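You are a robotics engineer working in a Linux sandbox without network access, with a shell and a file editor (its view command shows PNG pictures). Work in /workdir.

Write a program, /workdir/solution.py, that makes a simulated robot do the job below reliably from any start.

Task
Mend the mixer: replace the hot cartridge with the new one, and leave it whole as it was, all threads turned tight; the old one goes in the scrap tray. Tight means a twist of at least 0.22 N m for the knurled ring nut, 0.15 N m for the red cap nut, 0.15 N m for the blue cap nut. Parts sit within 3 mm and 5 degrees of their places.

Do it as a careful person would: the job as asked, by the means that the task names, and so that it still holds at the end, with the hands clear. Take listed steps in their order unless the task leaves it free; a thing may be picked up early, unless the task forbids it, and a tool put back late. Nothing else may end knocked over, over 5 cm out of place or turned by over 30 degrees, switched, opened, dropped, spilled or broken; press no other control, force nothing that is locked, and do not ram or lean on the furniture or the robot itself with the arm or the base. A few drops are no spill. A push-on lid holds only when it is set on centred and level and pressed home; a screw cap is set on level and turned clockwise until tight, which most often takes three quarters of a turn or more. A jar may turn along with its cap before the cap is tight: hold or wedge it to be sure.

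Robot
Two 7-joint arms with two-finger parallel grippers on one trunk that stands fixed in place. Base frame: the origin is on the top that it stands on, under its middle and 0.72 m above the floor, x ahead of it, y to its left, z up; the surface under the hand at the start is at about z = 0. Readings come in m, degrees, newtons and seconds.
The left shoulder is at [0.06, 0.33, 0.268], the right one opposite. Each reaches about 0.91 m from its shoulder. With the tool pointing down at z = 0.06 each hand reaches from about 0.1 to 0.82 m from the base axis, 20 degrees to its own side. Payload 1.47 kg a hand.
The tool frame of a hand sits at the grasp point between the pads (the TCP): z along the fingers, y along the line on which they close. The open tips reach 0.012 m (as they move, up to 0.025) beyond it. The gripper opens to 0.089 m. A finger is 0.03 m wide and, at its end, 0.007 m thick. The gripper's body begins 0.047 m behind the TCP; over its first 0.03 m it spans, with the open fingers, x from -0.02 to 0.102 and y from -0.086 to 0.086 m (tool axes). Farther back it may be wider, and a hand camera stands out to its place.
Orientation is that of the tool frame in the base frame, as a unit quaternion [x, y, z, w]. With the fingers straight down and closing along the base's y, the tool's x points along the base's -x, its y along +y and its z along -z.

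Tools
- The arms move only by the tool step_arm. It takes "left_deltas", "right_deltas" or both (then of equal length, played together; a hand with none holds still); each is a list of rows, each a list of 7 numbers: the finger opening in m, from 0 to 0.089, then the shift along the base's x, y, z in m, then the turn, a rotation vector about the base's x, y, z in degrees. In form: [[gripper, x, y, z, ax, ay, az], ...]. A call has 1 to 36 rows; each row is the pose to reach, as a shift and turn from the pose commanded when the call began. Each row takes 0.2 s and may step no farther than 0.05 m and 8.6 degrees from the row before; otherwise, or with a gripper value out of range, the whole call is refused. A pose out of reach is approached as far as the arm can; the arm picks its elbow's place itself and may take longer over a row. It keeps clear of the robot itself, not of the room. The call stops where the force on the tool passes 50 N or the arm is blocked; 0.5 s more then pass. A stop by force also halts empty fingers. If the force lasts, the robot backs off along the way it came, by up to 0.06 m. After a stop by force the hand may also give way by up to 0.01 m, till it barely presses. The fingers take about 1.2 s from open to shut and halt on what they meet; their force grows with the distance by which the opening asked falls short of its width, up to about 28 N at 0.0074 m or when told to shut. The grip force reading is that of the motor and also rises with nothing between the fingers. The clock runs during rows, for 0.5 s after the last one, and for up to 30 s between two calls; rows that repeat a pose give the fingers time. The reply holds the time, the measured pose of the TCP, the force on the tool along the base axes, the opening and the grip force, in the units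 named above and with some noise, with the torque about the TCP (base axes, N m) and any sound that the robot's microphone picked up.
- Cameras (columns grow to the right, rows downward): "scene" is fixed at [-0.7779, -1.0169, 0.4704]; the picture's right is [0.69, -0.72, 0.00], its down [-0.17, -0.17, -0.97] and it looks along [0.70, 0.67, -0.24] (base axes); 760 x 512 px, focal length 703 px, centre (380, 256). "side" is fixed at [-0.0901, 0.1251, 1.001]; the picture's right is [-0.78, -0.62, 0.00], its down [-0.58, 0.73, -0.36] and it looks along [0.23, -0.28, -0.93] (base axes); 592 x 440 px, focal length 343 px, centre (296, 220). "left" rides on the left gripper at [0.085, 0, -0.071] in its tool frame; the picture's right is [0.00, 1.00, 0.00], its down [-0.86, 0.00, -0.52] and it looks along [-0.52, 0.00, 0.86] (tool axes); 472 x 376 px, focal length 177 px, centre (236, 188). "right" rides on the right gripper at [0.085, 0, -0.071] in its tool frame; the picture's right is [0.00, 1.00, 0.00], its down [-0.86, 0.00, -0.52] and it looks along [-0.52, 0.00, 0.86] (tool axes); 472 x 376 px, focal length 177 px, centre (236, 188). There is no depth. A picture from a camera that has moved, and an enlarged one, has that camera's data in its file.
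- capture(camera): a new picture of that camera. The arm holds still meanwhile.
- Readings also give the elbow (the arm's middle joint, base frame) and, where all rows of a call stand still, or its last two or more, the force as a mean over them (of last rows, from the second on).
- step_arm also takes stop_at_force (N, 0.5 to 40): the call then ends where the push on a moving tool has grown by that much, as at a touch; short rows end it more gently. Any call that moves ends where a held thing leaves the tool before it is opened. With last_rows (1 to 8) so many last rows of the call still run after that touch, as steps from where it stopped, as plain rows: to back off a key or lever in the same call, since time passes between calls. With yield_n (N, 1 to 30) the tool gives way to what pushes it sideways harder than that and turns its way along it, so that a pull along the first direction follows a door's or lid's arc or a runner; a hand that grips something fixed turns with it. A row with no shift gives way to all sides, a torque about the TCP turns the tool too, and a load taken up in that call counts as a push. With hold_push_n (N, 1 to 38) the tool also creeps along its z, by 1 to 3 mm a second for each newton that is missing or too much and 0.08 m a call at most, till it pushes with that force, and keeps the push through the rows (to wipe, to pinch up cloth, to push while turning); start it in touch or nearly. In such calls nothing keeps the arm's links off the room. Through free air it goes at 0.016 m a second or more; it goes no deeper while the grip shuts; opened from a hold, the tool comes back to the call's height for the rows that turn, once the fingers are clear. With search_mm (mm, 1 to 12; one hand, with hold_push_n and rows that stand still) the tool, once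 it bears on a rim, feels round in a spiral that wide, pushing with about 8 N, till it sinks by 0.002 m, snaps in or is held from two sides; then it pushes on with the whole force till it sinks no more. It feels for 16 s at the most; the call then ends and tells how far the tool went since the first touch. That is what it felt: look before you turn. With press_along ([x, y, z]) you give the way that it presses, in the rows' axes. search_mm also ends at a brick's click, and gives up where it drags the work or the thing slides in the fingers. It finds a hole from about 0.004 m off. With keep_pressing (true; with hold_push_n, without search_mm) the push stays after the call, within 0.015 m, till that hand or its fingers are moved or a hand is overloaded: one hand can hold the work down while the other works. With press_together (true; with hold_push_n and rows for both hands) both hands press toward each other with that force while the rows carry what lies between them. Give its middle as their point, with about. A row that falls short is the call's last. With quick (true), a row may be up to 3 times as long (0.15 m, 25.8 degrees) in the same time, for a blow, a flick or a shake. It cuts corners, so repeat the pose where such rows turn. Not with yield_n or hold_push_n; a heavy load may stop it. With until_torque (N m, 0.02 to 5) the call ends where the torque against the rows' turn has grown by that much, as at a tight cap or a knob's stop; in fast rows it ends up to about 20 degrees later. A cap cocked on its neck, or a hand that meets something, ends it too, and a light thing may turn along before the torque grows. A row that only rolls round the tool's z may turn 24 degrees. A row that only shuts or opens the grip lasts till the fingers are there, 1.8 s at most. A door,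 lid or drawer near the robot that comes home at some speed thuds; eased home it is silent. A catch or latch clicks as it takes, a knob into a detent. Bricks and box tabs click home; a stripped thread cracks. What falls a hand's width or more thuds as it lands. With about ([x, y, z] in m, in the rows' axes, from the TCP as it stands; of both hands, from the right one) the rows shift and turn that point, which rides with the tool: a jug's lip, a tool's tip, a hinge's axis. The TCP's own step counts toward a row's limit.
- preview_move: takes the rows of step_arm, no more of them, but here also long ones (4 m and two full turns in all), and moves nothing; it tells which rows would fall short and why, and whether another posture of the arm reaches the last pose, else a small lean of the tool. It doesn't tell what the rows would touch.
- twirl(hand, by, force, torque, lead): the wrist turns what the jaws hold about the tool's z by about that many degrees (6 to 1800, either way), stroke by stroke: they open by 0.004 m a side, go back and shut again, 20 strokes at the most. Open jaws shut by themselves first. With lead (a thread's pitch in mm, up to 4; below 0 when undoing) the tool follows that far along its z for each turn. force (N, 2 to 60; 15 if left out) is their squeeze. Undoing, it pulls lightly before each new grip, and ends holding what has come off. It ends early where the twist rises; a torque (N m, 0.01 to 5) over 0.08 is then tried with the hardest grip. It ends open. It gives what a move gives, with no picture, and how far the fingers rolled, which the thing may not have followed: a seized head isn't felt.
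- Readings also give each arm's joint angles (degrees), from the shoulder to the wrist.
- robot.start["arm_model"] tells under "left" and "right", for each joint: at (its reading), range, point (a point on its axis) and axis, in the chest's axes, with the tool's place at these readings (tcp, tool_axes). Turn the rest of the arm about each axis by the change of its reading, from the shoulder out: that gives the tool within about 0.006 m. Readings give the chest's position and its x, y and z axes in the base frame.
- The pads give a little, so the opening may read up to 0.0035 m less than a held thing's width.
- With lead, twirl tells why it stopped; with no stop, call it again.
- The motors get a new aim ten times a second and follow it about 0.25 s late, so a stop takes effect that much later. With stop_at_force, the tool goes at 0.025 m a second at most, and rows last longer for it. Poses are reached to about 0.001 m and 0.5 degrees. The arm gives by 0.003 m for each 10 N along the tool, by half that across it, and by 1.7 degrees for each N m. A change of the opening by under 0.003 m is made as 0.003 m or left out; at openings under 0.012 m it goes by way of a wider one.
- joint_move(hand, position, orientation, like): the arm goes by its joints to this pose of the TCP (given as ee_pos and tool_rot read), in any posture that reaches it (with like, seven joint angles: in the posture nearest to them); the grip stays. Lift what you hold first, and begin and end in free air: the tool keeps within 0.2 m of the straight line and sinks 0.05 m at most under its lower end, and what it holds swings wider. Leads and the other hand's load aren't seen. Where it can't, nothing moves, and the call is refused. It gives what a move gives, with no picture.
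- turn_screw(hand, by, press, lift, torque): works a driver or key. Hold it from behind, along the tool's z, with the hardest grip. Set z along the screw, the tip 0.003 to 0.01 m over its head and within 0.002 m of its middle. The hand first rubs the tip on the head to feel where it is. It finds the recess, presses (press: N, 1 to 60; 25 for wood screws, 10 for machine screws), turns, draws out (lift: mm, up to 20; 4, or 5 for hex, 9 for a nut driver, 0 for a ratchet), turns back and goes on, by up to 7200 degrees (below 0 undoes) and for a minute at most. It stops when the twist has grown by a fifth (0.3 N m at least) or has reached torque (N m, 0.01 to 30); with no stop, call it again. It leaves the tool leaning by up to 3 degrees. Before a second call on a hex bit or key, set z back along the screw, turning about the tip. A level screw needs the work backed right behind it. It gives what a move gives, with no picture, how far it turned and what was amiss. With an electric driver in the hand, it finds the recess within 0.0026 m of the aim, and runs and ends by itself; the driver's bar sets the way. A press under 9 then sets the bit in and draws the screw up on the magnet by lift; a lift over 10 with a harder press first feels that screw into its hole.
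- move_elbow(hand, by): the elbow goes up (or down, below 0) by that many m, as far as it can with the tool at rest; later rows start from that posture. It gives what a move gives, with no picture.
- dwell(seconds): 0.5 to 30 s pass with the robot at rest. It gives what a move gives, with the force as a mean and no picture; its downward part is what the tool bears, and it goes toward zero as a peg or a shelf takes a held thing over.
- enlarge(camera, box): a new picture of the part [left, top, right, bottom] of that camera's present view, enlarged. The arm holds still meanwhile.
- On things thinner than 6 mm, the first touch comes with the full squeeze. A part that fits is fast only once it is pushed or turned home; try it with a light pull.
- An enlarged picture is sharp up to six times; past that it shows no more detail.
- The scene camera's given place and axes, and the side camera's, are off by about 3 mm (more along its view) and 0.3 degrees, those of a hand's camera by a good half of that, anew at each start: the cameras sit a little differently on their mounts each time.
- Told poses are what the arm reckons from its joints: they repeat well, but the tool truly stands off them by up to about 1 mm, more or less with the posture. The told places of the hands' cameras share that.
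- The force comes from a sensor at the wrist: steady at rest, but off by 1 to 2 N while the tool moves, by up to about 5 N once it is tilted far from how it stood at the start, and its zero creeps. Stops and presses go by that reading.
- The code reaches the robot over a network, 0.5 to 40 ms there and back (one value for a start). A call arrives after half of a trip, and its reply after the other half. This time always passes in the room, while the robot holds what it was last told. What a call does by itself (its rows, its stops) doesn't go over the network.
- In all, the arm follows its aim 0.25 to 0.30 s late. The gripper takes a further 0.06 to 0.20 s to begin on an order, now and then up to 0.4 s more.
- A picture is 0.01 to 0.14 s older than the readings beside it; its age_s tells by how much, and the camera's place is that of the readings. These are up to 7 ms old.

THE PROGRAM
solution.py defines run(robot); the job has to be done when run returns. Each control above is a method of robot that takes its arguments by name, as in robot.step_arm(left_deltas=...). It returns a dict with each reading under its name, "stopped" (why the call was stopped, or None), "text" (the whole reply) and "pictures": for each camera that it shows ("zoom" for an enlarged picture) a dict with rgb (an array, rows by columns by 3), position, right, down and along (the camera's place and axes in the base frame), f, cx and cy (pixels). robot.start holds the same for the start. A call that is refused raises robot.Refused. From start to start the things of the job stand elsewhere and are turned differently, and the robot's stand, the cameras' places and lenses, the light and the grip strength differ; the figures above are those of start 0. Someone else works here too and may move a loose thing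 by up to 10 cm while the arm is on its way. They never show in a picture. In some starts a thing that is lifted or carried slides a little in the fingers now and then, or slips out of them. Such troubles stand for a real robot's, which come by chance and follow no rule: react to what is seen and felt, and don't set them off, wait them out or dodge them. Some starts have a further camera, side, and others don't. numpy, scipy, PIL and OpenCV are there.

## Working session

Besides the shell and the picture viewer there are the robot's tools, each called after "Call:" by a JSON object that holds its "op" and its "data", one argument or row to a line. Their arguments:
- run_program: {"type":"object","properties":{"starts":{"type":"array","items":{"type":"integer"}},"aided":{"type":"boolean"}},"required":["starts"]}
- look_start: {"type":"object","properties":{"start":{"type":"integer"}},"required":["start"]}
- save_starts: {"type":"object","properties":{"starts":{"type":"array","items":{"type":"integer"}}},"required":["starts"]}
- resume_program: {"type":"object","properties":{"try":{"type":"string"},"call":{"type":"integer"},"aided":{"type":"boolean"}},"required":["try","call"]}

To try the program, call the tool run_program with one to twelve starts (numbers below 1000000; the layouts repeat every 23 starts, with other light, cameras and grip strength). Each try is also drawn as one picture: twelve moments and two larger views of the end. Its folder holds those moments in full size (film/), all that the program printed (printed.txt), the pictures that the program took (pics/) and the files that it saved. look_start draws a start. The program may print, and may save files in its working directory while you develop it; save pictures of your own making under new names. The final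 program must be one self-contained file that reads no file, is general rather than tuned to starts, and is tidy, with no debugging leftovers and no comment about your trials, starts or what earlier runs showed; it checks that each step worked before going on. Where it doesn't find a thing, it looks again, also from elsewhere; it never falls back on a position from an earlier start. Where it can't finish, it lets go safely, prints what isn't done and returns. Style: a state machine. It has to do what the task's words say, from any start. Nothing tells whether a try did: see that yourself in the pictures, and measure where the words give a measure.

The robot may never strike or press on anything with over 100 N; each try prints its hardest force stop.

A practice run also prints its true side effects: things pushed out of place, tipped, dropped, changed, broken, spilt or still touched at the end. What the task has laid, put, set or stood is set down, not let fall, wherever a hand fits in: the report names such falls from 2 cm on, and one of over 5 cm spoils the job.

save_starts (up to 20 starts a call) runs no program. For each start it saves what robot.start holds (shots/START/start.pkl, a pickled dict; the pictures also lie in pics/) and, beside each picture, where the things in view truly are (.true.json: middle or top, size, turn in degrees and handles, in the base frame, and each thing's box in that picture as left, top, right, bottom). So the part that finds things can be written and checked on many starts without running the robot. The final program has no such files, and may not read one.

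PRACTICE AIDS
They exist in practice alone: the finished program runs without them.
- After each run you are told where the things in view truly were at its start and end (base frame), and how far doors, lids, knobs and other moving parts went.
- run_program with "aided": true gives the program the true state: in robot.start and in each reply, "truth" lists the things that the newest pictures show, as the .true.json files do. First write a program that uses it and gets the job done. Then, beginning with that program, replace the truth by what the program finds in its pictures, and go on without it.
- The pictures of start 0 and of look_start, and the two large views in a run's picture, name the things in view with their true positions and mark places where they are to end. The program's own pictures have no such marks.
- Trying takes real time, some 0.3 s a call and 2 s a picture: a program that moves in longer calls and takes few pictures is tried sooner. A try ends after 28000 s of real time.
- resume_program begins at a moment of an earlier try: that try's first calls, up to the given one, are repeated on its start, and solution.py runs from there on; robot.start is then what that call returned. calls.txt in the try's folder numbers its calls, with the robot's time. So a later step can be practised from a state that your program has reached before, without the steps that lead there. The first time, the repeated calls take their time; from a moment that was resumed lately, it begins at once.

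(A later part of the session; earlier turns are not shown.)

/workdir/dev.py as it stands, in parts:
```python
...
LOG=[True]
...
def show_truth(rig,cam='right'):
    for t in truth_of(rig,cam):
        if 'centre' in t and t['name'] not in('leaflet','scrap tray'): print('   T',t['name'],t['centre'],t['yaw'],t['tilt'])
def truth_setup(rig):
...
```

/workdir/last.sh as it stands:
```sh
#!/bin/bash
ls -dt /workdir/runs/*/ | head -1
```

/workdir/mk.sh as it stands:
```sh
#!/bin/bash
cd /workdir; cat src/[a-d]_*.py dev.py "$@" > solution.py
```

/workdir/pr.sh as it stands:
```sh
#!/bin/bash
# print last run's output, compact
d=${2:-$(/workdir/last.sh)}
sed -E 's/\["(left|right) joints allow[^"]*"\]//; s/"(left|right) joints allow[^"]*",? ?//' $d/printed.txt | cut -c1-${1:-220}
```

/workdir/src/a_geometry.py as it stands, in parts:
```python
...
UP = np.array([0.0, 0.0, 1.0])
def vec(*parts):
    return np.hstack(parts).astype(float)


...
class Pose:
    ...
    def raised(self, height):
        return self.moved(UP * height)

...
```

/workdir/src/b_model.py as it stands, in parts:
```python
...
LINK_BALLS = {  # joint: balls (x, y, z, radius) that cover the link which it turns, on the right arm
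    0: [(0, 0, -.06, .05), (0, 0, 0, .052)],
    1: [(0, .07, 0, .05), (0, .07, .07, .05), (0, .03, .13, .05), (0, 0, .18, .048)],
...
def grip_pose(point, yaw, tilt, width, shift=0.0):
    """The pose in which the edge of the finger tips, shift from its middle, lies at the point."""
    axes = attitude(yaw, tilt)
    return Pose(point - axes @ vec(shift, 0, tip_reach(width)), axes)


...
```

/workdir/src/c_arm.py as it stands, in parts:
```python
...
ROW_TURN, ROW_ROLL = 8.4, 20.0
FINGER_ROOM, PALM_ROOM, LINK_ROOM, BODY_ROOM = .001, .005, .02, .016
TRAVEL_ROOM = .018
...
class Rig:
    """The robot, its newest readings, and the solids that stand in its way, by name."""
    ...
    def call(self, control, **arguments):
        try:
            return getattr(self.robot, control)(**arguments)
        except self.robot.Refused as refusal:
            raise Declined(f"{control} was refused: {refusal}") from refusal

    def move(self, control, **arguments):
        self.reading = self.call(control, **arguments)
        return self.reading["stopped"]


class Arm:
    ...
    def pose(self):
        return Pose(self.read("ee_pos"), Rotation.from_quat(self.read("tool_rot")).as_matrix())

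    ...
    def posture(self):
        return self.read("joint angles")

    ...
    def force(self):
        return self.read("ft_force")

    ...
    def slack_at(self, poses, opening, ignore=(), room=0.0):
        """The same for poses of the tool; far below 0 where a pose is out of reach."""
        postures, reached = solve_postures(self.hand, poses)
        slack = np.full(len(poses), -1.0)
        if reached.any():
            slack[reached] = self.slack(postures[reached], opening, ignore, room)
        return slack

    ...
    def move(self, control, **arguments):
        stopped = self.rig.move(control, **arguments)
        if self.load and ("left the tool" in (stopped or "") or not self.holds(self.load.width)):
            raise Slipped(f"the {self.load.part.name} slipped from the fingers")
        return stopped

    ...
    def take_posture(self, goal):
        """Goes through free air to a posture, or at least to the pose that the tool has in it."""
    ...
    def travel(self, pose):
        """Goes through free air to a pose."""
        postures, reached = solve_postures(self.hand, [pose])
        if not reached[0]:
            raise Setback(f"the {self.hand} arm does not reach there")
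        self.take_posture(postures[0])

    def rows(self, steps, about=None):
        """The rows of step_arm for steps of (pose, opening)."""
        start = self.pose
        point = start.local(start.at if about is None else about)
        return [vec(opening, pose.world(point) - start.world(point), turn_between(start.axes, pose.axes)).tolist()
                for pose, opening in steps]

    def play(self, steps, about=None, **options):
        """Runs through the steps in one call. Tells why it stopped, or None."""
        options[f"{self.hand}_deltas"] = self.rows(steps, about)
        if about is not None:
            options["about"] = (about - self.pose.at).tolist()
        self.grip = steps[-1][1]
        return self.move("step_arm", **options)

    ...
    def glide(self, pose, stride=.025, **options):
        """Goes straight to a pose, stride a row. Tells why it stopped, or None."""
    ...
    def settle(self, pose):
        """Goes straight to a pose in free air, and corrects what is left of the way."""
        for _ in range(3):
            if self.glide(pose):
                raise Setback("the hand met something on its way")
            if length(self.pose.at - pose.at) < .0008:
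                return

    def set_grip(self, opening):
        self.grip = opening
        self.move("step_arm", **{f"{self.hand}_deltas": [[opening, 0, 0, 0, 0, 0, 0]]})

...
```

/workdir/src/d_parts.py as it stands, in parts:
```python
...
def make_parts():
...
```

```bash
cd /workdir; ./pr.sh 420
```

```text
  #1 step_1 r t=0.8 p=[0.3184, 0.0279, 0.3993] F=[0.3, 0.3, -0.2] Mz=0.0 o=0.0888 g=0.0 q=[50, -6, 4, 95, 0, 91, -126]   
  #2 step_4 l t=2.2 p=[0.3145, 0.4789, 0.3997] F=[0.1, -0.1, 0.0] Mz=-0.01 o=0.0888 g=0.1 q=[-56, -35, 16, 118, 9, 96, 138]   
  #3 joint l t=3.8 p=[0.0609, 0.7461, 0.3556] F=[-0.1, -0.4, 0.0] Mz=0.0 o=0.0888 g=0.1 q=[-97, -12, 5, 109, 4, 83, 139]   
  #4 joint l t=5.4 p=[-0.3732, 0.631, 0.2557] F=[0.1, -0.1, -0.4] Mz=0.0 o=0.0888 g=0.0 q=[-140, 10, -6, 100, 1, 70, 137]   
  #5 step_1 r t=7.0 p=[0.3185, 0.0279, 0.3995] F=[0.0, 0.1, -0.2] Mz=0.0 o=0.0376 g=0.1 q=[50, -6, 4, 95, 0, 91, -126]   
  #6 joint r t=10.5 p=[0.2139, 0.1615, 0.2907] F=[0.3, -0.2, -0.1] Mz=0.02 o=0.0376 g=0.1 q=[54, 2, 16, 106, 5, 66, 10]   
  #8 joint r t=12.6 p=[0.1414, 0.2007, 0.2364] F=[0.2, -0.2, -0.5] Mz=0.01 o=0.0376 g=0.1 q=[69, 6, 10, 112, 8, 53, 77]   
  #10 joint r t=14.1 p=[0.104, 0.2132, 0.2105] F=[0.1, 0.1, -0.3] Mz=0.0 o=0.0376 g=0.2 q=[72, 7, 11, 115, 8, 46, 112]   
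  #12 step_6 r t=15.9 p=[0.0751, 0.2172, 0.1884] F=[0.1, -0.2, -0.2] Mz=0.01 o=0.0376 g=0.1 q=[75, 9, 11, 118, 8, 41, 140]   
dict_keys(['stopped', 'text', 'right hand would fall short', 'truth', 'pictures']) right hand would fall short: row 1, 2, 3, 4, 5, 6, 7, 8, 9, 10, 11, 12, 13 (row 1: the arm would meet the other arm; short by 0.035 m and 6.0 degrees; no clear posture reaches the last pose from here; it does with the tool turned by [29.0, -5.0, -8.0] degrees about the base axes)
right hand would fall short: row 1, 2, 3, 4, 5, 6, 7, 8, 9, 10, 11, 12, 13, 14 (row 1: the arm would meet the other arm; short by 0.035 m and 6.0 degrees; another posture of the arm reaches the last pose)
right hand would fall short: row 1, 2, 3, 4 (row 1: the arm would meet the other arm; short by 0.035 m and 6.0 degrees; another posture of the arm reaches the last pose)
  #16 step_3 r t=16.8 p=[0.0752, 0.2172, 0.1886] F=[0.3, 0.0, -0.2] Mz=0.01 o=0.0376 g=0.1 q=[75, 9, 11, 118, 8, 41, 140]   
  #17 step_3 r t=17.6 p=[0.0752, 0.2172, 0.1886] F=[0.2, 0.0, -0.1] Mz=0.01 o=0.0376 g=0.1 q=[75, 9, 11, 118, 8, 41, 140]   
  #18 step_3 r t=18.3 p=[0.0752, 0.2172, 0.1886] F=[0.3, -0.1, -0.2] Mz=0.01 o=0.0376 g=0.0 q=[75, 9, 11, 118, 8, 41, 140]   
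  #19 step_1 r t=19.7 p=[0.0752, 0.2172, 0.1886] F=[0.3, -0.2, -0.2] Mz=0.02 o=0.0 g=22.9 q=[75, 9, 11, 118, 8, 41, 140]   
  #20 dwell r t=20.8 p=[0.0752, 0.2172, 0.1886] F=[0.3, 0.0, -0.2] Mz=0.01 o=0.0 g=22.6 q=[75, 9, 11, 118, 8, 41, 140]   
CENTRE -65 meas -0.00543369182912281 from p0 0.0 F -0.04226182617406994 true 0.0005142251570735768 o 0.0
  #21 step_1 r t=22.1 p=[0.0752, 0.2172, 0.1886] F=[0.2, -0.1, -0.1] Mz=0.01 o=0.036 g=0.1 q=[75, 9, 11, 118, 8, 41, 140]   
  #22 step_5 r t=22.9 p=[0.0752, 0.2172, 0.1886] F=[0.4, 0.0, -0.1] Mz=0.01 o=0.036 g=0.1 q=[75, 9, 11, 118, 8, 41, 140]   
  #23 step_5 r t=23.7 p=[0.0752, 0.2172, 0.1886] F=[0.3, 0.0, -0.2] Mz=0.02 o=0.036 g=0.0 q=[75, 9, 11, 118, 8, 41, 140]   
  #24 step_5 r t=24.5 p=[0.0752, 0.2172, 0.1886] F=[0.2, -0.2, -0.2] Mz=0.01 o=0.036 g=0.0 q=[75, 9, 11, 118, 8, 41, 140]   
  #25 step_1 r t=25.9 p=[0.0752, 0.2172, 0.1885] F=[0.3, 0.1, -0.2] Mz=0.02 o=0.0 g=22.6 q=[75, 9, 11, 118, 8, 41, 140]   
  #26 dwell r t=26.9 p=[0.0752, 0.2172, 0.1885] F=[0.2, -0.1, -0.1] Mz=0.01 o=0.0 g=22.4 q=[75, 9, 11, 118, 8, 41, 140]   
CENTRE -95 meas -0.009172397181334599 from p0 0.0 F 0.008715574274765825 true 0.0016686035326329363 o 0.0
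  #27 step_1 r t=28.3 p=[0.0752, 0.2172, 0.1885] F=[0.1, 0.0, -0.4] Mz=0.01 o=0.036 g=0.1 q=[75, 9, 11, 118, 8, 41, 140]   
  #28 step_3 r t=29.1 p=[0.0752, 0.2172, 0.1885] F=[0.1, 0.1, -0.1] Mz=0.02 o=0.036 g=0.1 q=[75, 9, 11, 118, 8, 41, 140]   
  #29 step_3 r t=29.8 p=[0.0752, 0.2172, 0.1885] F=[0.2, 0.0, -0.3] Mz=0.01 o=0.036 g=0.1 q=[75, 9, 11, 118, 8, 41, 140]   
  #30 step_3 r t=30.6 p=[0.0752, 0.2172, 0.1885] F=[0.2, 0.1, -0.2] Mz=0.02 o=0.036 g=0.0 q=[75, 9, 11, 118, 8, 41, 140]   
  #31 step_1 r t=32.0 p=[0.0752, 0.2172, 0.1885] F=[0.2, -0.1, -0.3] Mz=0.01 o=0.0 g=23.5 q=[75, 9, 11, 118, 8, 41, 140]   
  #32 dwell r t=33.0 p=[0.0752, 0.2172, 0.1885] F=[0.3, 0.0, -0.2] Mz=0.01 o=0.0 g=23.4 q=[75, 9, 11, 118, 8, 41, 140]   
CENTRE -35 meas -0.00023903313937797584 from p0 0.0 F 0.024557560793794602 true -0.0007779394340514154 o 0.0
  #33 step_1 r t=34.6 p=[0.0752, 0.2173, 0.1885] F=[0.0, 0.1, -0.2] Mz=0.01 o=0.036 g=0.1 q=[75, 9, 11, 118, 8, 41, 140]   
  #34 step_5 r t=35.4 p=[0.0752, 0.2173, 0.1885] F=[0.2, 0.0, -0.3] Mz=0.01 o=0.036 g=0.2 q=[75, 9, 11, 118, 8, 41, 140]   
  #35 step_5 r t=36.2 p=[0.0752, 0.2173, 0.1885] F=[0.1, 0.0, -0.1] Mz=0.01 o=0.036 g=0.0 q=[75, 9, 11, 118, 8, 41, 140]   
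  #36 step_5 r t=36.9 p=[0.0752, 0.2173, 0.1885] F=[0.1, -0.1, -0.2] Mz=0.01 o=0.036 g=0.0 q=[75, 9, 11, 118, 8, 41, 140]   
  #37 step_1 r t=38.3 p=[0.0752, 0.2172, 0.1885] F=[0.1, 0.0, -0.4] Mz=0.0 o=0.0 g=22.2 q=[75, 9, 11, 118, 8, 41, 140]   
  #38 dwell r t=39.4 p=[0.0752, 0.2173, 0.1885] F=[0.2, -0.2, -0.2] Mz=0.02 o=0.0 g=23.3 q=[75, 9, 11, 118, 8, 41, 140]   
CENTRE -95 meas -0.009163681607059835 from p0 0.0 F -0.10833504408394039 true 0.0016686035326329363 o 0.0
  #39 step_1 r t=40.7 p=[0.0753, 0.2173, 0.1884] F=[0.3, -0.1, -0.2] Mz=0.02 o=0.036 g=0.1 q=[75, 9, 11, 118, 8, 41, 140]   
  #40 step_3 r t=41.5 p=[0.0752, 0.2173, 0.1884] F=[0.3, -0.1, -0.2] Mz=0.02 o=0.036 g=0.1 q=[75, 9, 11, 118, 8, 41, 140]   
  #41 step_3 r t=42.3 p=[0.0753, 0.2173, 0.1884] F=[0.3, 0.0, -0.2] Mz=0.02 o=0.036 g=0.0 q=[75, 9, 11, 118, 8, 41, 140]   
  #42 step_3 r t=43.1 p=[0.0752, 0.2173, 0.1884] F=[0.3, 0.0, -0.3] Mz=0.02 o=0.036 g=0.1 q=[75, 9, 11, 118, 8, 41, 140]   
  #43 step_1 r t=44.5 p=[0.0752, 0.2173, 0.1884] F=[0.1, -0.1, -0.4] Mz=0.01 o=0.0 g=22.9 q=[75, 9, 11, 118, 8, 41, 140]   
  #44 dwell r t=45.5 p=[0.0753, 0.2173, 0.1884] F=[0.2, -0.1, -0.3] Mz=0.01 o=0.0 g=22.5 q=[75, 9, 11, 118, 8, 41, 140]   
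CENTRE -35 meas -0.0003783059874419722 from p0 -5.7357643635106245e-05 F 0.13927284806400378 true -0.0007779394340514154 o 0.0
  #45 step_1 r t=46.9 p=[0.0753, 0.2173, 0.1884] F=[0.0, -0.1, -0.2] Mz=0.01 o=0.036 g=0.0 q=[75, 9, 11, 118, 8, 41, 140]   
  #46 step_5 r t=47.6 p=[0.0752, 0.2173, 0.1883] F=[0.0, 0.0, -0.2] Mz=0.01 o=0.036 g=0.0 q=[75, 9, 11, 118, 8, 41, 140]   
  #47 step_5 r t=48.4 p=[0.0753, 0.2173, 0.1883] F=[0.1, 0.0, -0.3] Mz=0.01 o=0.036 g=0.0 q=[75, 9, 11, 118, 8, 41, 140]   
  #48 step_5 r t=49.2 p=[0.0752, 0.2173, 0.1883] F=[0.3, -0.1, -0.3] Mz=0.02 o=0.036 g=0.1 q=[75, 9, 11, 118, 8, 41, 140]   
Traceback (most recent call last):
  File "solution.py", line 306, in call
    return getattr(self.robot, control)(**arguments)
           ~~~~~~~~~~~~~~~~~~~~~~~~~~~~^^^^^^^^^^^^^
Refused: row 1 steps farther than a row can; nothing moved

The above exception was the direct cause of the following exception:

Traceback (most recent call last):
  File "solution.py", line 674, in run
    a.play(stroke(a,V,z,w,-95,-35,tilt),about=V+UP*z)
    ~~~~~~^^^^^^^^^^^^^^^^^^^^^^^^^^^^^^^^^^^^^^^^^^^
  File "solution.py", line 490, in play
    return self.move("step_arm", **options)
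           ~~~~~~~~~^^^^^^^^^^^^^^^^^^^^^^^
  File "solution.py", line 422, in move
    stopped = self.rig.move(control, **arguments)
  File "solution.py", line 311, in move
    self.reading = self.call(control, **arguments)
                   ~~~~~~~~~^^^^^^^^^^^^^^^^^^^^^^
  File "solution.py", line 609, in _logged
    r=_call(self,control,**k)
  File "solution.py", line 308, in call
    raise Declined(f"{control} was refused: {refusal}") from refusal
<run_path>.Declined: step_arm was refused: row 1 steps farther than a row can; nothing moved
```

```bash
cd /workdir && cat > e2.py <<'E'
import re,json
def run(robot):
    LOG[0]=False
    rig=Rig(robot);mixer,T=truth_setup(rig);V=mixer.at;a=rig.arms['right'];l=a.other
    for m in (a,l): m.glide(Pose(vec(m.pose.at[:2],.40),m.pose.axes))
    a.set_grip(.046)
    out=[]
    for q1 in(-145,-165,-120):
        l.take_posture(vec(q1,25 if q1<-130 else -10,0,70 if q1<-130 else 110,0,85,l.posture[6]));print(l.posture)
        a.travel(grip_pose(vec(.13,.13,.18),-60,20,.038));print(a.posture)
        for z in(.054,.1045,.135):
            for tilt in(15,20,25):
                o=[]
                for yaw in(-20,-30,-45,-60,-75,-90,-100):
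                    ys=np.arange(-.03,.03,.002)
                    P=[grip_pose(V+vec(0,y,z),yaw,tilt,.038) for y in ys]
                    t=rig.call('preview_move',right_deltas=a.rows([(p,.046) for p in P]))['text']
                    m=re.search(r'\(row (\d+): ([^;]*);',t)
                    k=int(m.group(1))-1 if m else len(ys);w=m.group(2) if m else 'ok'
                    w='A' if 'other arm' in w else 'B' if 'body' in w else 'J' if 'joint' in w else w[:20]
                    s=a.slack_at(P,.046,ignore=list(rig.solids));km=int(np.argmax(np.r_[s<0,True]))
                    o.append(f'{yaw}:{-32+2*k}{w}/{-32+2*km}');out.append((l.posture.tolist(),z,tilt,yaw,-32+2*k,w))
                print(q1,z,tilt,*o)
    print(t)
    json.dump(out,open('cal.json','w'))
E
./mk.sh e2.py
```

```text
(no output)
```

Call:
{"op": "run_program", "data": {
  "starts": [2],
  "aided": true
}}

```text
start 2: the program ran to its end; ended at 32 s after 200 calls; force stops 0; side effects: none; picture: runs/018_start2/film.png
truly, at the start (base frame, m): new cartridge middle [0.223, 0.264, 0.039], turned -115.0 degrees; chrome shroud middle [0.065, 0.225, 0.062], turned -90.0 degrees; tap lever middle [0.043, 0.225, 0.089], turned -90.0 degrees; chrome shroud middle [0.065, 0.075, 0.062], turned -90.0 degrees; tap lever middle [0.043, 0.075, 0.089], turned -90.0 degrees; red cap nut middle [0.065, 0.225, 0.106], turned -90.0 degrees; blue cap nut middle [0.065, 0.075, 0.106], turned -90.0 degrees; scrap top [0.235, -0.15, 0.004], turned -90.0 degrees; leaflet middle [0.38, 0.167, 0.133], turned -88.0 degrees; scrap tray middle [0.235, -0.15, 0.015], turned -90.0 degrees
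truly, at the end (base frame, m): new cartridge middle [0.223, 0.264, 0.039], turned -115.0 degrees; chrome shroud middle [0.065, 0.225, 0.062], turned -90.0 degrees; tap lever middle [0.043, 0.225, 0.089], turned -90.0 degrees; chrome shroud middle [0.065, 0.075, 0.062], turned -90.0 degrees; tap lever middle [0.043, 0.075, 0.089], turned -90.0 degrees; red cap nut middle [0.065, 0.225, 0.106], turned -90.0 degrees; blue cap nut middle [0.065, 0.075, 0.106], turned -90.0 degrees; scrap top [0.235, -0.15, 0.004], turned -90.0 degrees; leaflet middle [0.38, 0.167, 0.133], turned -88.0 degrees; scrap tray middle [0.235, -0.15, 0.015], turned -90.0 degrees
145 0.1045 20 -20:0A/4 -30:12A/12 -45:16A/14 -60:20A/18 -75:24A/22 -90:24A/24 -100:22A/22
-145 0.1045 25 -20:10A/10 -30:12B/12 -45:18B/16 -60:24B/22 -75:28ok/28 -90:28ok/28 -100:22B/28
-145 0.135 15 -20:-10A/-8 -30:2A/6 -45:0A/4 -60:0A/6 -75:2A/8 -90:4A/10 -100:2A/8
-145 0.135 20 -20:-2A/-2 -30:8A/12 -45:8A/12 -60:8A/16 -75:12A/18 -90:12A/20 -100:12A/18
-145 0.135 25 -20:4A/6 -30:12A/12 -45:16A/16 -60:18A/22 -75:22A/28 -90:24A/28 -100:22A/28
[-161.7   24.8   -4.7   70.4    2.    84.9  135.8]
[ 70.3  -9.2   5.6 136.2  22.8  40.6 120. ]
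-165 0.054 15 -20:-6B/-4 -30:4B/10 -45:8B/10 -60:12B/10 -75:18A/12 -90:22B/14 -100:18B/12
-165 0.054 20 -20:0B/4 -30:6B/12 -45:8B/14 -60:12B/20 -75:20B/24 -90:22B/26 -100:18B/22
-165 0.054 25 -20:4B/10 -30:6B/12 -45:8B/16 -60:14B/22 -75:20B/28 -90:24B/28 -100:-32B/28
-165 0.1045 15 -20:-6A/-4 -30:10A/8 -45:8A/8 -60:8A/8 -75:12A/10 -90:14A/12 -100:14A/10
-165 0.1045 20 -20:2B/4 -30:12A/12 -45:16A/14 -60:20A/18 -75:24A/22 -90:28ok/24 -100:22B/22
-165 0.1045 25 -20:10B/10 -30:12B/12 -45:18B/16 -60:24B/22 -75:28ok/28 -90:28ok/28 -100:22B/28
-165 0.135 15 -20:-6A/-8 -30:6A/6 -45:2A/4 -60:2A/6 -75:4A/8 -90:6A/10 -100:6A/8
-165 0.135 20 -20:0A/-2 -30:10A/12 -45:10A/12 -60:10A/16 -75:14A/18 -90:16A/20 -100:16A/18
-165 0.135 25 -20:6A/6 -30:12A/12 -45:16A/16 -60:20A/22 -75:24A/28 -90:26A/28 -100:22B/28
[-118.2  -10.    -1.9  110.    -0.3   84.8  135.9]
[ 70.3  -9.2   5.6 136.2  22.8  40.6 120. ]
-120 0.054 15 -20:-6B/-4 -30:4B/10 -45:8B/10 -60:12A/10 -75:14A/12 -90:16A/14 -100:14A/12
-120 0.054 20 -20:0B/4 -30:6B/12 -45:8B/14 -60:12B/20 -75:20B/24 -90:22B/26 -100:18B/22
-120 0.054 25 -20:4B/10 -30:6B/12 -45:8B/16 -60:14B/22 -75:20B/28 -90:24B/28 -100:-32B/28
-120 0.1045 15 -20:-8A/-4 -30:6A/8 -45:10A/8 -60:12A/8 -75:16A/10 -90:14A/12 -100:12A/10
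-120 0.1045 20 -20:2A/4 -30:12A/12 -45:16B/14 -60:22A/18 -75:28ok/22 -90:26A/24 -100:22A/22
-120 0.1045 25 -20:10A/10 -30:12B/12 -45:18B/16 -60:24B/22 -75:28ok/28 -90:28ok/28 -100:22B/28
-120 0.135 15 -20:-10A/-8 -30:4A/6 -45:2A/4 -60:4A/6 -75:6A/8 -90:6A/10 -100:2A/8
-120 0.135 20 -20:-2A/-2 -30:10A/12 -45:10A/12 -60:14A/16 -75:16A/18 -90:16A/20 -100:12A/18
-120 0.135 25 -20:6A/6 -30:12A/12 -45:18A/16 -60:24A/22 -75:28ok/28 -90:26A/28 -100:22A/28
right hand would fall short: row 28, 29, 30 (row 28: the arm would meet the other arm; short by 0.003 m and 0.0 degrees; no clear posture reaches the last pose from here; it does with the tool turned by [5.0, 27.0, 13.0] degrees about the base axes)
```

```bash
cd /workdir; ./pr.sh 220; ls $(./last.sh)
```

```text
[-141.4   25.    -5.2   70.1    2.4   85.   137. ]
[ 70.3  -9.2   5.6 136.2  22.8  40.6 120. ]
-145 0.054 15 -20:-6B/-4 -30:4B/10 -45:8B/10 -60:12A/10 -75:16A/12 -90:20B/14 -100:18B/12
-145 0.054 20 -20:0B/4 -30:6B/12 -45:8B/14 -60:12B/20 -75:20B/24 -90:22B/26 -100:18B/22
-145 0.054 25 -20:4B/10 -30:6B/12 -45:8B/16 -60:14B/22 -75:20B/28 -90:24B/28 -100:-32B/28
-145 0.1045 15 -20:-8A/-4 -30:6A/8 -45:6A/8 -60:8A/8 -75:10A/10 -90:12A/12 -100:10A/10
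-145 0.1045 20 -20:0A/4 -30:12A/12 -45:16A/14 -60:20A/18 -75:24A/22 -90:24A/24 -100:22A/22
-145 0.1045 25 -20:10A/10 -30:12B/12 -45:18B/16 -60:24B/22 -75:28ok/28 -90:28ok/28 -100:22B/28
-145 0.135 15 -20:-10A/-8 -30:2A/6 -45:0A/4 -60:0A/6 -75:2A/8 -90:4A/10 -100:2A/8
-145 0.135 20 -20:-2A/-2 -30:8A/12 -45:8A/12 -60:8A/16 -75:12A/18 -90:12A/20 -100:12A/18
-145 0.135 25 -20:4A/6 -30:12A/12 -45:16A/16 -60:18A/22 -75:22A/28 -90:24A/28 -100:22A/28
[-161.7   24.8   -4.7   70.4    2.    84.9  135.8]
[ 70.3  -9.2   5.6 136.2  22.8  40.6 120. ]
-165 0.054 15 -20:-6B/-4 -30:4B/10 -45:8B/10 -60:12B/10 -75:18A/12 -90:22B/14 -100:18B/12
-165 0.054 20 -20:0B/4 -30:6B/12 -45:8B/14 -60:12B/20 -75:20B/24 -90:22B/26 -100:18B/22
-165 0.054 25 -20:4B/10 -30:6B/12 -45:8B/16 -60:14B/22 -75:20B/28 -90:24B/28 -100:-32B/28
-165 0.1045 15 -20:-6A/-4 -30:10A/8 -45:8A/8 -60:8A/8 -75:12A/10 -90:14A/12 -100:14A/10
-165 0.1045 20 -20:2B/4 -30:12A/12 -45:16A/14 -60:20A/18 -75:24A/22 -90:28ok/24 -100:22B/22
-165 0.1045 25 -20:10B/10 -30:12B/12 -45:18B/16 -60:24B/22 -75:28ok/28 -90:28ok/28 -100:22B/28
-165 0.135 15 -20:-6A/-8 -30:6A/6 -45:2A/4 -60:2A/6 -75:4A/8 -90:6A/10 -100:6A/8
-165 0.135 20 -20:0A/-2 -30:10A/12 -45:10A/12 -60:10A/16 -75:14A/18 -90:16A/20 -100:16A/18
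-165 0.135 25 -20:6A/6 -30:12A/12 -45:16A/16 -60:20A/22 -75:24A/28 -90:26A/28 -100:22B/28
[-118.2  -10.    -1.9  110.    -0.3   84.8  135.9]
[ 70.3  -9.2   5.6 136.2  22.8  40.6 120. ]
-120 0.054 15 -20:-6B/-4 -30:4B/10 -45:8B/10 -60:12A/10 -75:14A/12 -90:16A/14 -100:14A/12
-120 0.054 20 -20:0B/4 -30:6B/12 -45:8B/14 -60:12B/20 -75:20B/24 -90:22B/26 -100:18B/22
-120 0.054 25 -20:4B/10 -30:6B/12 -45:8B/16 -60:14B/22 -75:20B/28 -90:24B/28 -100:-32B/28
-120 0.1045 15 -20:-8A/-4 -30:6A/8 -45:10A/8 -60:12A/8 -75:16A/10 -90:14A/12 -100:12A/10
-120 0.1045 20 -20:2A/4 -30:12A/12 -45:16B/14 -60:22A/18 -75:28ok/22 -90:26A/24 -100:22A/22
-120 0.1045 25 -20:10A/10 -30:12B/12 -45:18B/16 -60:24B/22 -75:28ok/28 -90:28ok/28 -100:22B/28
-120 0.135 15 -20:-10A/-8 -30:4A/6 -45:2A/4 -60:4A/6 -75:6A/8 -90:6A/10 -100:2A/8
-120 0.135 20 -20:-2A/-2 -30:10A/12 -45:10A/12 -60:14A/16 -75:16A/18 -90:16A/20 -100:12A/18
-120 0.135 25 -20:6A/6 -30:12A/12 -45:18A/16 -60:24A/22 -75:28ok/28 -90:26A/28 -100:22A/28
right hand would fall short: row 28, 29, 30 (row 28: the arm would meet the other arm; short by 0.003 m and 0.0 degrees; no clear posture reaches the last pose from here; it does with the tool turned by [5.0, 27.0, 13.0]
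cal.json
calls.txt
film
film.png
pics
printed.txt
solution.py
```

```bash
cd /workdir && sed -i 's/= .001, .005, .02, .016/= .001, .005, .02, .021/' src/c_arm.py && sed -i 's/0: \[(0, 0, -.06, .05), (0, 0, 0, .052)\]/0: [(0, 0, -.06, .05), (0, 0, 0, .054)]/' src/b_model.py && cat > e2.py <<'E'
def arc(a,V,z,w,y0,y1,tilt,g,step=8.4):
    n=int(np.ceil(abs(y1-y0)/step))
    return [(grip_pose(V+UP*z,y,tilt,w),g) for y in np.linspace(y0,y1,n+1)[1:]]
def stroke(a,V,z,w,y0,y1,tilt):
    P=lambda y:grip_pose(V+UP*z,y,tilt,w)
    return [(P(y0),w+.008),(P(y0),0)]+arc(a,V,z,w,y0,y1,tilt,0)+[(P(y1),0),(P(y1),w+.008)]+arc(a,V,z,w,y1,y0,tilt,w+.008)
def pull(a,w):
    a.set_grip(0);p=a.pose;f=a.force[2]
    st=a.glide(p.raised(.006),.002,stop_at_force=6)
    print('PULL',st,a.pose.at[2]-p.at[2],a.force[2]-f)
    return not st and a.force[2]-f>-2.5
def run(robot):
    rig=Rig(robot);mixer,T=truth_setup(rig);V=mixer.at;a=rig.arms['right'];l=a.other
    for m in (a,l): m.glide(Pose(vec(m.pose.at[:2],.40),m.pose.axes))
    l.take_posture(vec(-160,25,0,70,0,85,l.posture[6]))
    cap=make_parts()[0];w=cap.width;z=.1045;tilt=18
    a.set_grip(w+.014)
    a.travel(grip_pose(V+UP*.14,-75,tilt,w))
    V=V+vec(.0015,-.002,0)
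    st=[(grip_pose(V+UP*zz,-75,tilt,w),a.grip) for zz in(.13,z)]+arc(a,V,z,w,-75,-100,tilt,a.grip,5)
    r=rig.call('preview_move',right_deltas=a.rows(st));print(r.keys(),r['text'])
    for y in(-75,-95,-35,-95,-35):
        g=grip_pose(V+UP*z,y,tilt,w);a.settle(g);p0=a.pose;f0=a.force
        a.set_grip(0);rig.move('dwell',seconds=.5);n=g.axes[:,1]
        d=(a.pose.at-g.at)@n
        print('CENTRE',y,'meas',d,'from p0',(a.pose.at-p0.at)@n,'F',(a.force-f0)@n,'true',(mixer.at-V)@n,'o',a.opening)
        a.set_grip(w+.012)
    V=mixer.at
    a.settle(grip_pose(V+UP*z,-95,tilt,w))
    for k in range(16):
        a.play(stroke(a,V,z,w,-95,-35,tilt),about=V+UP*z)
        if k%4==3: show_truth(rig)
    for k in range(6):
        if pull(a,w): break
        a.set_grip(w+.008);a.settle(grip_pose(V+UP*z,-95,tilt,w))
        a.play(stroke(a,V,z,w,-95,-35,tilt),about=V+UP*z)
    show_truth(rig)
E
./mk.sh e2.py
```

```text
(no output)
```

Call:
{"op": "run_program", "data": {
  "starts": [2],
  "aided": true
}}

```text
start 2: the program ran to its end; ended at 167 s after 72 calls; force stops 0; side effects: mx cap hot is still touched; picture: runs/019_start2/film.png
truly, at the start (base frame, m): new cartridge middle [0.223, 0.264, 0.039], turned -115.0 degrees; chrome shroud middle [0.065, 0.225, 0.062], turned -90.0 degrees; tap lever middle [0.043, 0.225, 0.089], turned -90.0 degrees; chrome shroud middle [0.065, 0.075, 0.062], turned -90.0 degrees; tap lever middle [0.043, 0.075, 0.089], turned -90.0 degrees; red cap nut middle [0.065, 0.225, 0.106], turned -90.0 degrees; blue cap nut middle [0.065, 0.075, 0.106], turned -90.0 degrees; scrap top [0.235, -0.15, 0.004], turned -90.0 degrees; leaflet middle [0.38, 0.167, 0.133], turned -88.0 degrees; scrap tray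 middle [0.235, -0.15, 0.015], turned -90.0 degrees
truly, at the end (base frame, m): new cartridge middle [0.223, 0.264, 0.039], turned -115.0 degrees; chrome shroud middle [0.065, 0.225, 0.062], turned -90.0 degrees; tap lever middle [0.043, 0.225, 0.089], turned -90.0 degrees; chrome shroud middle [0.065, 0.075, 0.062], turned -90.0 degrees; tap lever middle [0.043, 0.075, 0.089], turned -90.0 degrees; red cap nut middle [0.066, 0.225, 0.115], turned -30.0 degrees; blue cap nut middle [0.065, 0.075, 0.106], turned -90.0 degrees; hot cartridge middle [0.065, 0.225, 0.069], turned -90.0 degrees; scrap top [0.235, -0.15, 0.004], turned -90.0 degrees; leaflet middle [0.38, 0.167, 0.133], turned -88.0 degrees; scrap tray middle [0.235, -0.15, 0.015], turned -90.0 degrees
14, -31, 126, 12, 24, 176] {'stop_at_force': 6} stopped in row 4 (right hand): the force on the tool changed by as much as was asked; the commanded pose now lies on the row's line, as far along as the tool got 
PULL stopped in row 4 (right hand): the force on the tool changed by as much as was asked; the commanded pose now lies on the row's line, as far along as the tool got -9.999999999998899e-05 0.0
  #62 step_1 r t=148.8 p=[0.0646, 0.2172, 0.1285] F=[0.4, -0.2, -0.2] Mz=0.03 o=0.0324 g=0.0 q=[121, 14, -31, 126, 12, 24, 176]   
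  #63 step_1 r t=149.6 p=[0.0646, 0.2172, 0.1285] F=[0.4, -0.1, -0.2] Mz=0.04 o=0.0324 g=0.1 q=[121, 14, -31, 126, 12, 24, 176]   
  #64 step_20 r t=155.0 p=[0.0651, 0.2173, 0.128] F=[0.7, 0.0, -0.5] Mz=0.04 o=0.0324 g=0.1 q=[119, 14, -30, 126, 13, 25, 176]   
  #65 step_1 r t=156.4 p=[0.0633, 0.2175, 0.1282] F=[-2.0, 0.5, 0.3] Mz=0.04 o=0.024 g=27.7 q=[119, 14, -29, 126, 13, 25, 176]   
  #66 step_4 r t=157.7 p=[0.0632, 0.2175, 0.1282] F=[-0.5, 0.2, -0.3] Mz=0.04 o=0.024 g=27.6 q=[119, 14, -29, 126, 13, 25, 176] {'stop_at_force': 6} stopped in row 4 (right hand): the force on the tool changed by as much as was asked; the commanded pose now lies on the row's line, as far along as the tool got 
PULL stopped in row 4 (right hand): the force on the tool changed by as much as was asked; the commanded pose now lies on the row's line, as far along as the tool got 0.0 -0.6
  #67 step_1 r t=158.9 p=[0.0642, 0.2174, 0.1281] F=[0.3, 0.0, -0.2] Mz=0.02 o=0.032 g=0.1 q=[119, 14, -30, 125, 12, 26, 176]   
  #68 step_1 r t=159.7 p=[0.0644, 0.2172, 0.1281] F=[0.3, 0.2, -0.1] Mz=0.02 o=0.032 g=0.0 q=[121, 14, -32, 126, 13, 24, 176]   
  #69 step_20 r t=164.8 p=[0.0643, 0.2171, 0.128] F=[0.4, 0.1, -0.4] Mz=0.03 o=0.032 g=0.0 q=[120, 14, -30, 126, 13, 24, 176]   
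  #70 step_1 r t=166.0 p=[0.0637, 0.2179, 0.1291] F=[0.3, 0.1, 0.0] Mz=0.04 o=0.0228 g=28.1 q=[120, 14, -30, 126, 13, 24, 176]   
  #71 step_4 r t=167.4 p=[0.064, 0.2175, 0.1348] F=[0.2, 0.0, -0.5] Mz=0.02 o=0.0228 g=27.6 q=[121, 13, -32, 126, 12, 25, 176] {'stop_at_force': 6}  
PULL None 0.005700000000000011 -0.5
   T new cartridge [0.223, 0.264, 0.039] -115.0 0
   T chrome shroud [0.065, 0.225, 0.062] -90.0 0
   T tap lever [0.043, 0.225, 0.089] -90.0 0
   T chrome shroud [0.065, 0.075, 0.062] -90.0 0
   T tap lever [0.043, 0.075, 0.089] -90.0 0
   T red cap nut [0.066, 0.225, 0.115] -30.0 0
   T blue cap nut [0.065, 0.075, 0.106] -90.0 0
   T hot cartridge [0.065, 0.225, 0.069] -90.0 0
```

```bash
cd /workdir; ./pr.sh 200 | grep -v 'T \(chrome\|tap\|blue\|new\)'
```

```text
  #1 step_1 r t=0.8 p=[0.3184, 0.0279, 0.3996] F=[0.2, 0.2, -0.1] Mz=0.0 o=0.0888 g=0.0 q=[50, -6, 4, 95, 0, 91, -126]   
  #2 step_4 l t=2.2 p=[0.3144, 0.4789, 0.3997] F=[0.1, -0.1, 0.0] Mz=-0.01 o=0.0888 g=0.1 q=[-56, -35, 16, 118, 9, 96, 138]   
  #3 joint l t=4.7 p=[0.0057, 0.7735, 0.4015] F=[-0.1, -0.2, -0.1] Mz=-0.01 o=0.0888 g=0.1 q=[-103, -5, 4, 94, 4, 90, 138]   
  #4 joint l t=6.5 p=[-0.4988, 0.5322, 0.3111] F=[-0.5, 0.3, -0.4] Mz=-0.02 o=0.0888 g=0.0 q=[-156, 25, -5, 70, 2, 85, 137]   
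  #5 step_1 r t=8.1 p=[0.3184, 0.0279, 0.3998] F=[0.2, 0.1, -0.2] Mz=0.01 o=0.0376 g=0.1 q=[50, -6, 4, 95, 0, 91, -126]   
  #6 joint r t=11.7 p=[0.2133, 0.1674, 0.2779] F=[0.3, 0.0, -0.2] Mz=0.01 o=0.0376 g=0.0 q=[54, 2, 17, 109, 4, 61, 15]   
  #7 joint r t=15.2 p=[0.0673, 0.2175, 0.1637] F=[0.3, 0.0, -0.4] Mz=0.02 o=0.0376 g=0.0 q=[85, 9, 3, 124, 9, 31, 156]   
dict_keys(['stopped', 'text', 'every row is in reach', 'truth', 'pictures']) every row is in reach
  #9 step_2 r t=16.2 p=[0.0682, 0.2157, 0.1274] F=[0.4, 0.1, -0.6] Mz=0.02 o=0.0376 g=0.0 q=[85, 12, 4, 126, 10, 25, 155]   
  #10 step_1 r t=17.0 p=[0.0682, 0.2157, 0.1284] F=[0.3, 0.1, -0.3] Mz=0.02 o=0.0376 g=0.1 q=[85, 12, 4, 126, 10, 26, 155]   
  #11 step_1 r t=18.4 p=[0.0666, 0.2153, 0.1295] F=[-1.9, -1.9, 0.7] Mz=0.02 o=0.0228 g=28.0 q=[85, 12, 4, 126, 10, 26, 155]   
  #12 dwell r t=19.4 p=[0.0666, 0.2153, 0.1295] F=[-2.2, -1.5, 0.7] Mz=-0.03 o=0.0228 g=27.8 q=[85, 12, 4, 125, 10, 26, 154]   
CENTRE -75 meas 0.0018963140646604884 from p0 0.0016490089401035113 F 2.828925037886704 true 0.0009312506492285618 o 0.0228
  #13 step_1 r t=20.6 p=[0.0688, 0.2153, 0.1286] F=[0.1, 0.1, -0.1] Mz=0.01 o=0.036 g=0.0 q=[85, 12, 4, 125, 10, 26, 154]   
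  #14 step_3 r t=21.8 p=[0.0655, 0.2149, 0.1288] F=[0.1, 0.0, -0.6] Mz=0.0 o=0.036 g=0.1 q=[124, 14, -35, 126, 15, 24, 174]   
  #15 step_1 r t=22.6 p=[0.0661, 0.2156, 0.1279] F=[0.4, 0.1, -0.6] Mz=0.02 o=0.036 g=0.0 q=[124, 15, -35, 126, 15, 24, 174]   
  #16 step_1 r t=24.0 p=[0.063, 0.2158, 0.128] F=[-3.3, 0.4, -0.2] Mz=0.05 o=0.024 g=27.2 q=[124, 14, -34, 126, 15, 24, 174]   
  #17 dwell r t=25.0 p=[0.063, 0.2158, 0.128] F=[-3.2, 0.3, -0.2] Mz=0.04 o=0.024 g=27.9 q=[124, 14, -34, 126, 15, 24, 174]   
CENTRE -95 meas 0.0028591600955379694 from p0 0.0031056347126339466 F 3.6037320616798154 true 0.0016686035326329363 o 0.024
  #18 step_1 r t=26.2 p=[0.0659, 0.2159, 0.1277] F=[0.3, 0.3, -0.2] Mz=0.02 o=0.0356 g=0.2 q=[125, 15, -35, 126, 14, 24, 175]   
  #19 step_8 r t=28.4 p=[0.0724, 0.2187, 0.1287] F=[0.0, -0.1, -0.3] Mz=0.01 o=0.0356 g=0.1 q=[99, 17, -16, 115, 30, 43, 98]   
  #20 step_1 r t=29.7 p=[0.0725, 0.2188, 0.1287] F=[0.5, 1.0, -0.3] Mz=0.12 o=0.0236 g=28.4 q=[99, 18, -16, 115, 30, 44, 98]   
  #21 dwell r t=30.8 p=[0.0726, 0.2188, 0.1287] F=[0.6, 1.0, 0.0] Mz=0.1 o=0.0236 g=27.6 q=[99, 18, -16, 115, 30, 44, 98]   
CENTRE -35 meas -5.8377675727628705e-05 from p0 -0.0001966304916990947 F -1.2452131105285187 true -0.0007779394340514154 o 0.0236
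  #22 step_1 r t=31.9 p=[0.0724, 0.2188, 0.1288] F=[-0.1, -0.2, -0.4] Mz=0.0 o=0.0356 g=0.0 q=[100, 17, -16, 116, 30, 43, 98]   
  #23 step_8 r t=34.1 p=[0.066, 0.2153, 0.1275] F=[0.1, 0.1, -0.4] Mz=0.0 o=0.0356 g=0.2 q=[123, 14, -33, 126, 14, 24, 174]   
  #24 step_1 r t=35.5 p=[0.0632, 0.2154, 0.1281] F=[-3.8, 0.5, 0.2] Mz=0.01 o=0.024 g=28.1 q=[123, 14, -33, 126, 14, 24, 175]   
  #25 dwell r t=36.5 p=[0.0632, 0.2154, 0.1281] F=[-3.6, 0.5, 0.0] Mz=0.09 o=0.024 g=27.6 q=[123, 14, -33, 126, 14, 24, 175]   
CENTRE -95 meas 0.0026250588588205524 from p0 0.002798060728931652 F 3.720782680038522 true 0.0016686035326329363 o 0.024
  #26 step_1 r t=37.5 p=[0.0662, 0.2152, 0.1278] F=[0.5, 0.2, -0.2] Mz=0.03 o=0.0356 g=0.1 q=[123, 14, -34, 127, 14, 24, 175]   
  #27 step_8 r t=39.7 p=[0.0723, 0.2181, 0.1277] F=[-0.1, 0.0, -0.4] Mz=0.0 o=0.0356 g=0.0 q=[99, 17, -15, 116, 30, 42, 98]   
  #28 step_1 r t=40.5 p=[0.0736, 0.2189, 0.1288] F=[0.0, -0.2, -0.6] Mz=0.0 o=0.0356 g=0.0 q=[98, 18, -15, 115, 30, 44, 98]   
  #29 step_1 r t=41.3 p=[0.0726, 0.2184, 0.1277] F=[0.0, -0.1, -0.5] Mz=0.01 o=0.0356 g=0.1 q=[99, 17, -15, 116, 30, 42, 98]   
  #30 step_1 r t=42.6 p=[0.0727, 0.2185, 0.1276] F=[0.1, -0.9, 0.2] Mz=0.01 o=0.0236 g=27.7 q=[99, 17, -15, 116, 30, 42, 98]   
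  #31 dwell r t=43.7 p=[0.0727, 0.2185, 0.1276] F=[0.2, 1.2, -0.4] Mz=0.0 o=0.0236 g=28.1 q=[99, 17, -15, 116, 30, 42, 98]   
CENTRE -35 meas 0.0001300102939239583 from p0 -0.0001392728480639964 F -1.1796129448458987 true -0.0007779394340514154 o 0.0236
  #32 step_1 r t=44.9 p=[0.0727, 0.2184, 0.1276] F=[0.0, 0.0, -0.4] Mz=0.0 o=0.0356 g=0.0 q=[99, 17, -15, 116, 30, 42, 98]   
  #33 step_8 r t=47.0 p=[0.0639, 0.218, 0.1289] F=[0.4, 0.1, 0.0] Mz=0.04 o=0.0356 g=0.1 q=[122, 14, -32, 126, 14, 24, 175]   
  #34 step_1 r t=47.8 p=[0.0645, 0.2171, 0.1279] F=[0.3, 0.3, -0.2] Mz=0.02 o=0.0356 g=0.1 q=[122, 14, -32, 126, 13, 24, 176]   
  #35 step_20 r t=53.2 p=[0.0649, 0.2169, 0.1284] F=[0.5, -0.1, -0.2] Mz=0.02 o=0.0316 g=0.0 q=[121, 14, -31, 126, 13, 24, 176]   
  #36 step_20 r t=58.6 p=[0.0646, 0.217, 0.1283] F=[0.3, -0.4, -0.3] Mz=0.02 o=0.0316 g=0.1 q=[120, 14, -30, 126, 12, 24, 176]   
  #37 step_20 r t=64.2 p=[0.0637, 0.2172, 0.1279] F=[0.5, -0.1, -0.2] Mz=0.02 o=0.0324 g=0.0 q=[124, 15, -34, 126, 14, 24, 176]   
  #38 step_20 r t=69.4 p=[0.0637, 0.2182, 0.1287] F=[0.4, 0.0, -0.2] Mz=0.03 o=0.0316 g=0.1 q=[122, 14, -32, 126, 14, 25, 176]   
   T red cap nut [0.065, 0.225, 0.107] 150.0 0
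  #40 step_20 r t=75.0 p=[0.0643, 0.2168, 0.1275] F=[0.5, -0.2, -0.2] Mz=0.04 o=0.0316 g=0.0 q=[121, 14, -31, 126, 12, 25, 176]   
  #41 step_20 r t=80.9 p=[0.0643, 0.2176, 0.1283] F=[0.3, 0.0, -0.3] Mz=0.02 o=0.0324 g=0.1 q=[123, 15, -33, 126, 14, 24, 175]   
  #42 step_20 r t=86.1 p=[0.0654, 0.2173, 0.1283] F=[0.3, 0.2, -0.5] Mz=0.01 o=0.0316 g=0.0 q=[122, 14, -32, 126, 14, 25, 175]   
  #43 step_20 r t=91.5 p=[0.0645, 0.2174, 0.1285] F=[0.4, 0.2, 0.0] Mz=0.03 o=0.0316 g=0.0 q=[121, 14, -32, 126, 13, 24, 176]   
   T red cap nut [0.065, 0.225, 0.108] 31.0 0
  #45 step_20 r t=96.7 p=[0.0636, 0.2174, 0.1279] F=[-0.1, 0.1, -0.3] Mz=0.02 o=0.0324 g=0.1 q=[120, 14, -31, 126, 13, 24, 176]   
  #46 step_20 r t=102.3 p=[0.0647, 0.2172, 0.1284] F=[0.4, -0.2, -0.3] Mz=0.02 o=0.0316 g=0.0 q=[122, 14, -32, 126, 14, 24, 175]   
  #47 step_20 r t=107.9 p=[0.0643, 0.2175, 0.1288] F=[0.2, 0.3, -0.2] Mz=0.0 o=0.0316 g=0.1 q=[122, 14, -32, 126, 13, 24, 176]   
  #48 step_20 r t=113.3 p=[0.065, 0.2174, 0.1276] F=[0.3, 0.0, -0.4] Mz=0.01 o=0.0328 g=0.1 q=[121, 14, -31, 126, 13, 25, 176]   
   T red cap nut [0.065, 0.225, 0.108] -89.0 0
  #50 step_20 r t=118.5 p=[0.0641, 0.2176, 0.1281] F=[0.3, 0.6, -0.3] Mz=0.01 o=0.0316 g=0.1 q=[123, 15, -33, 126, 15, 24, 175]   
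  #51 step_20 r t=123.9 p=[0.0637, 0.2171, 0.1283] F=[0.4, 0.2, 0.0] Mz=0.02 o=0.0316 g=0.1 q=[123, 14, -33, 126, 13, 24, 176]   
  #52 step_20 r t=129.5 p=[0.0647, 0.217, 0.1283] F=[0.9, 0.3, -0.2] Mz=0.05 o=0.0328 g=0.0 q=[121, 14, -31, 126, 14, 25, 175]   
  #53 step_20 r t=134.7 p=[0.0636, 0.2173, 0.1283] F=[0.3, 0.0, -0.2] Mz=0.02 o=0.032 g=0.1 q=[121, 14, -31, 126, 12, 25, 176]   
   T red cap nut [0.065, 0.225, 0.109] 150.0 0
  #55 step_1 r t=136.1 p=[0.0635, 0.2174, 0.1285] F=[-1.1, 0.3, 0.0] Mz=0.02 o=0.0228 g=27.6 q=[121, 14, -31, 126, 13, 25, 176]   
  #56 step_4 r t=137.4 p=[0.0635, 0.2174, 0.1285] F=[-1.0, -0.1, -0.3] Mz=0.03 o=0.0228 g=28.4 q=[121, 14, -31, 126, 12, 25, 176] {'stop_at_force': 6} stopped in row 4 (right hand): the force on the t
PULL stopped in row 4 (right hand): the force on the tool changed by as much as was asked; the commanded pose now lies on the row's line, as far along as the tool got 0.0 -0.3
  #57 step_1 r t=138.6 p=[0.0639, 0.2175, 0.1285] F=[0.4, 0.0, -0.2] Mz=0.02 o=0.0316 g=0.0 q=[121, 14, -31, 126, 12, 25, 176]   
  #58 step_1 r t=139.4 p=[0.064, 0.2174, 0.1284] F=[0.5, 0.1, -0.2] Mz=0.03 o=0.0316 g=0.1 q=[121, 14, -31, 126, 12, 25, 176]   
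  #59 step_20 r t=145.0 p=[0.0651, 0.2174, 0.1276] F=[0.3, 0.1, 0.3] Mz=0.01 o=0.0316 g=0.0 q=[120, 14, -30, 126, 12, 24, 176]   
  #60 step_1 r t=146.4 p=[0.063, 0.2175, 0.1286] F=[-2.2, -0.2, -0.3] Mz=0.06 o=0.0236 g=27.9 q=[120, 14, -30, 126, 12, 24, 176]   
  #61 step_4 r t=147.6 p=[0.063, 0.2175, 0.1285] F=[0.1, 0.1, -0.3] Mz=0.06 o=0.0236 g=27.8 q=[121, 14, -31, 126, 12, 24, 176] {'stop_at_force': 6} stopped in row 4 (right hand): the force on the tool
PULL stopped in row 4 (right hand): the force on the tool changed by as much as was asked; the commanded pose now lies on the row's line, as far along as the tool got -9.999999999998899e-05 0.0
  #62 step_1 r t=148.8 p=[0.0646, 0.2172, 0.1285] F=[0.4, -0.2, -0.2] Mz=0.03 o=0.0324 g=0.0 q=[121, 14, -31, 126, 12, 24, 176]   
  #63 step_1 r t=149.6 p=[0.0646, 0.2172, 0.1285] F=[0.4, -0.1, -0.2] Mz=0.04 o=0.0324 g=0.1 q=[121, 14, -31, 126, 12, 24, 176]   
  #64 step_20 r t=155.0 p=[0.0651, 0.2173, 0.128] F=[0.7, 0.0, -0.5] Mz=0.04 o=0.0324 g=0.1 q=[119, 14, -30, 126, 13, 25, 176]   
  #65 step_1 r t=156.4 p=[0.0633, 0.2175, 0.1282] F=[-2.0, 0.5, 0.3] Mz=0.04 o=0.024 g=27.7 q=[119, 14, -29, 126, 13, 25, 176]   
  #66 step_4 r t=157.7 p=[0.0632, 0.2175, 0.1282] F=[-0.5, 0.2, -0.3] Mz=0.04 o=0.024 g=27.6 q=[119, 14, -29, 126, 13, 25, 176] {'stop_at_force': 6} stopped in row 4 (right hand): the force on the too
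PULL stopped in row 4 (right hand): the force on the tool changed by as much as was asked; the commanded pose now lies on the row's line, as far along as the tool got 0.0 -0.6
  #67 step_1 r t=158.9 p=[0.0642, 0.2174, 0.1281] F=[0.3, 0.0, -0.2] Mz=0.02 o=0.032 g=0.1 q=[119, 14, -30, 125, 12, 26, 176]   
  #68 step_1 r t=159.7 p=[0.0644, 0.2172, 0.1281] F=[0.3, 0.2, -0.1] Mz=0.02 o=0.032 g=0.0 q=[121, 14, -32, 126, 13, 24, 176]   
  #69 step_20 r t=164.8 p=[0.0643, 0.2171, 0.128] F=[0.4, 0.1, -0.4] Mz=0.03 o=0.032 g=0.0 q=[120, 14, -30, 126, 13, 24, 176]   
  #70 step_1 r t=166.0 p=[0.0637, 0.2179, 0.1291] F=[0.3, 0.1, 0.0] Mz=0.04 o=0.0228 g=28.1 q=[120, 14, -30, 126, 13, 24, 176]   
  #71 step_4 r t=167.4 p=[0.064, 0.2175, 0.1348] F=[0.2, 0.0, -0.5] Mz=0.02 o=0.0228 g=27.6 q=[121, 13, -32, 126, 12, 25, 176] {'stop_at_force': 6}  
PULL None 0.005700000000000011 -0.5
   T red cap nut [0.066, 0.225, 0.115] -30.0 0
   T hot cartridge [0.065, 0.225, 0.069] -90.0 0
```

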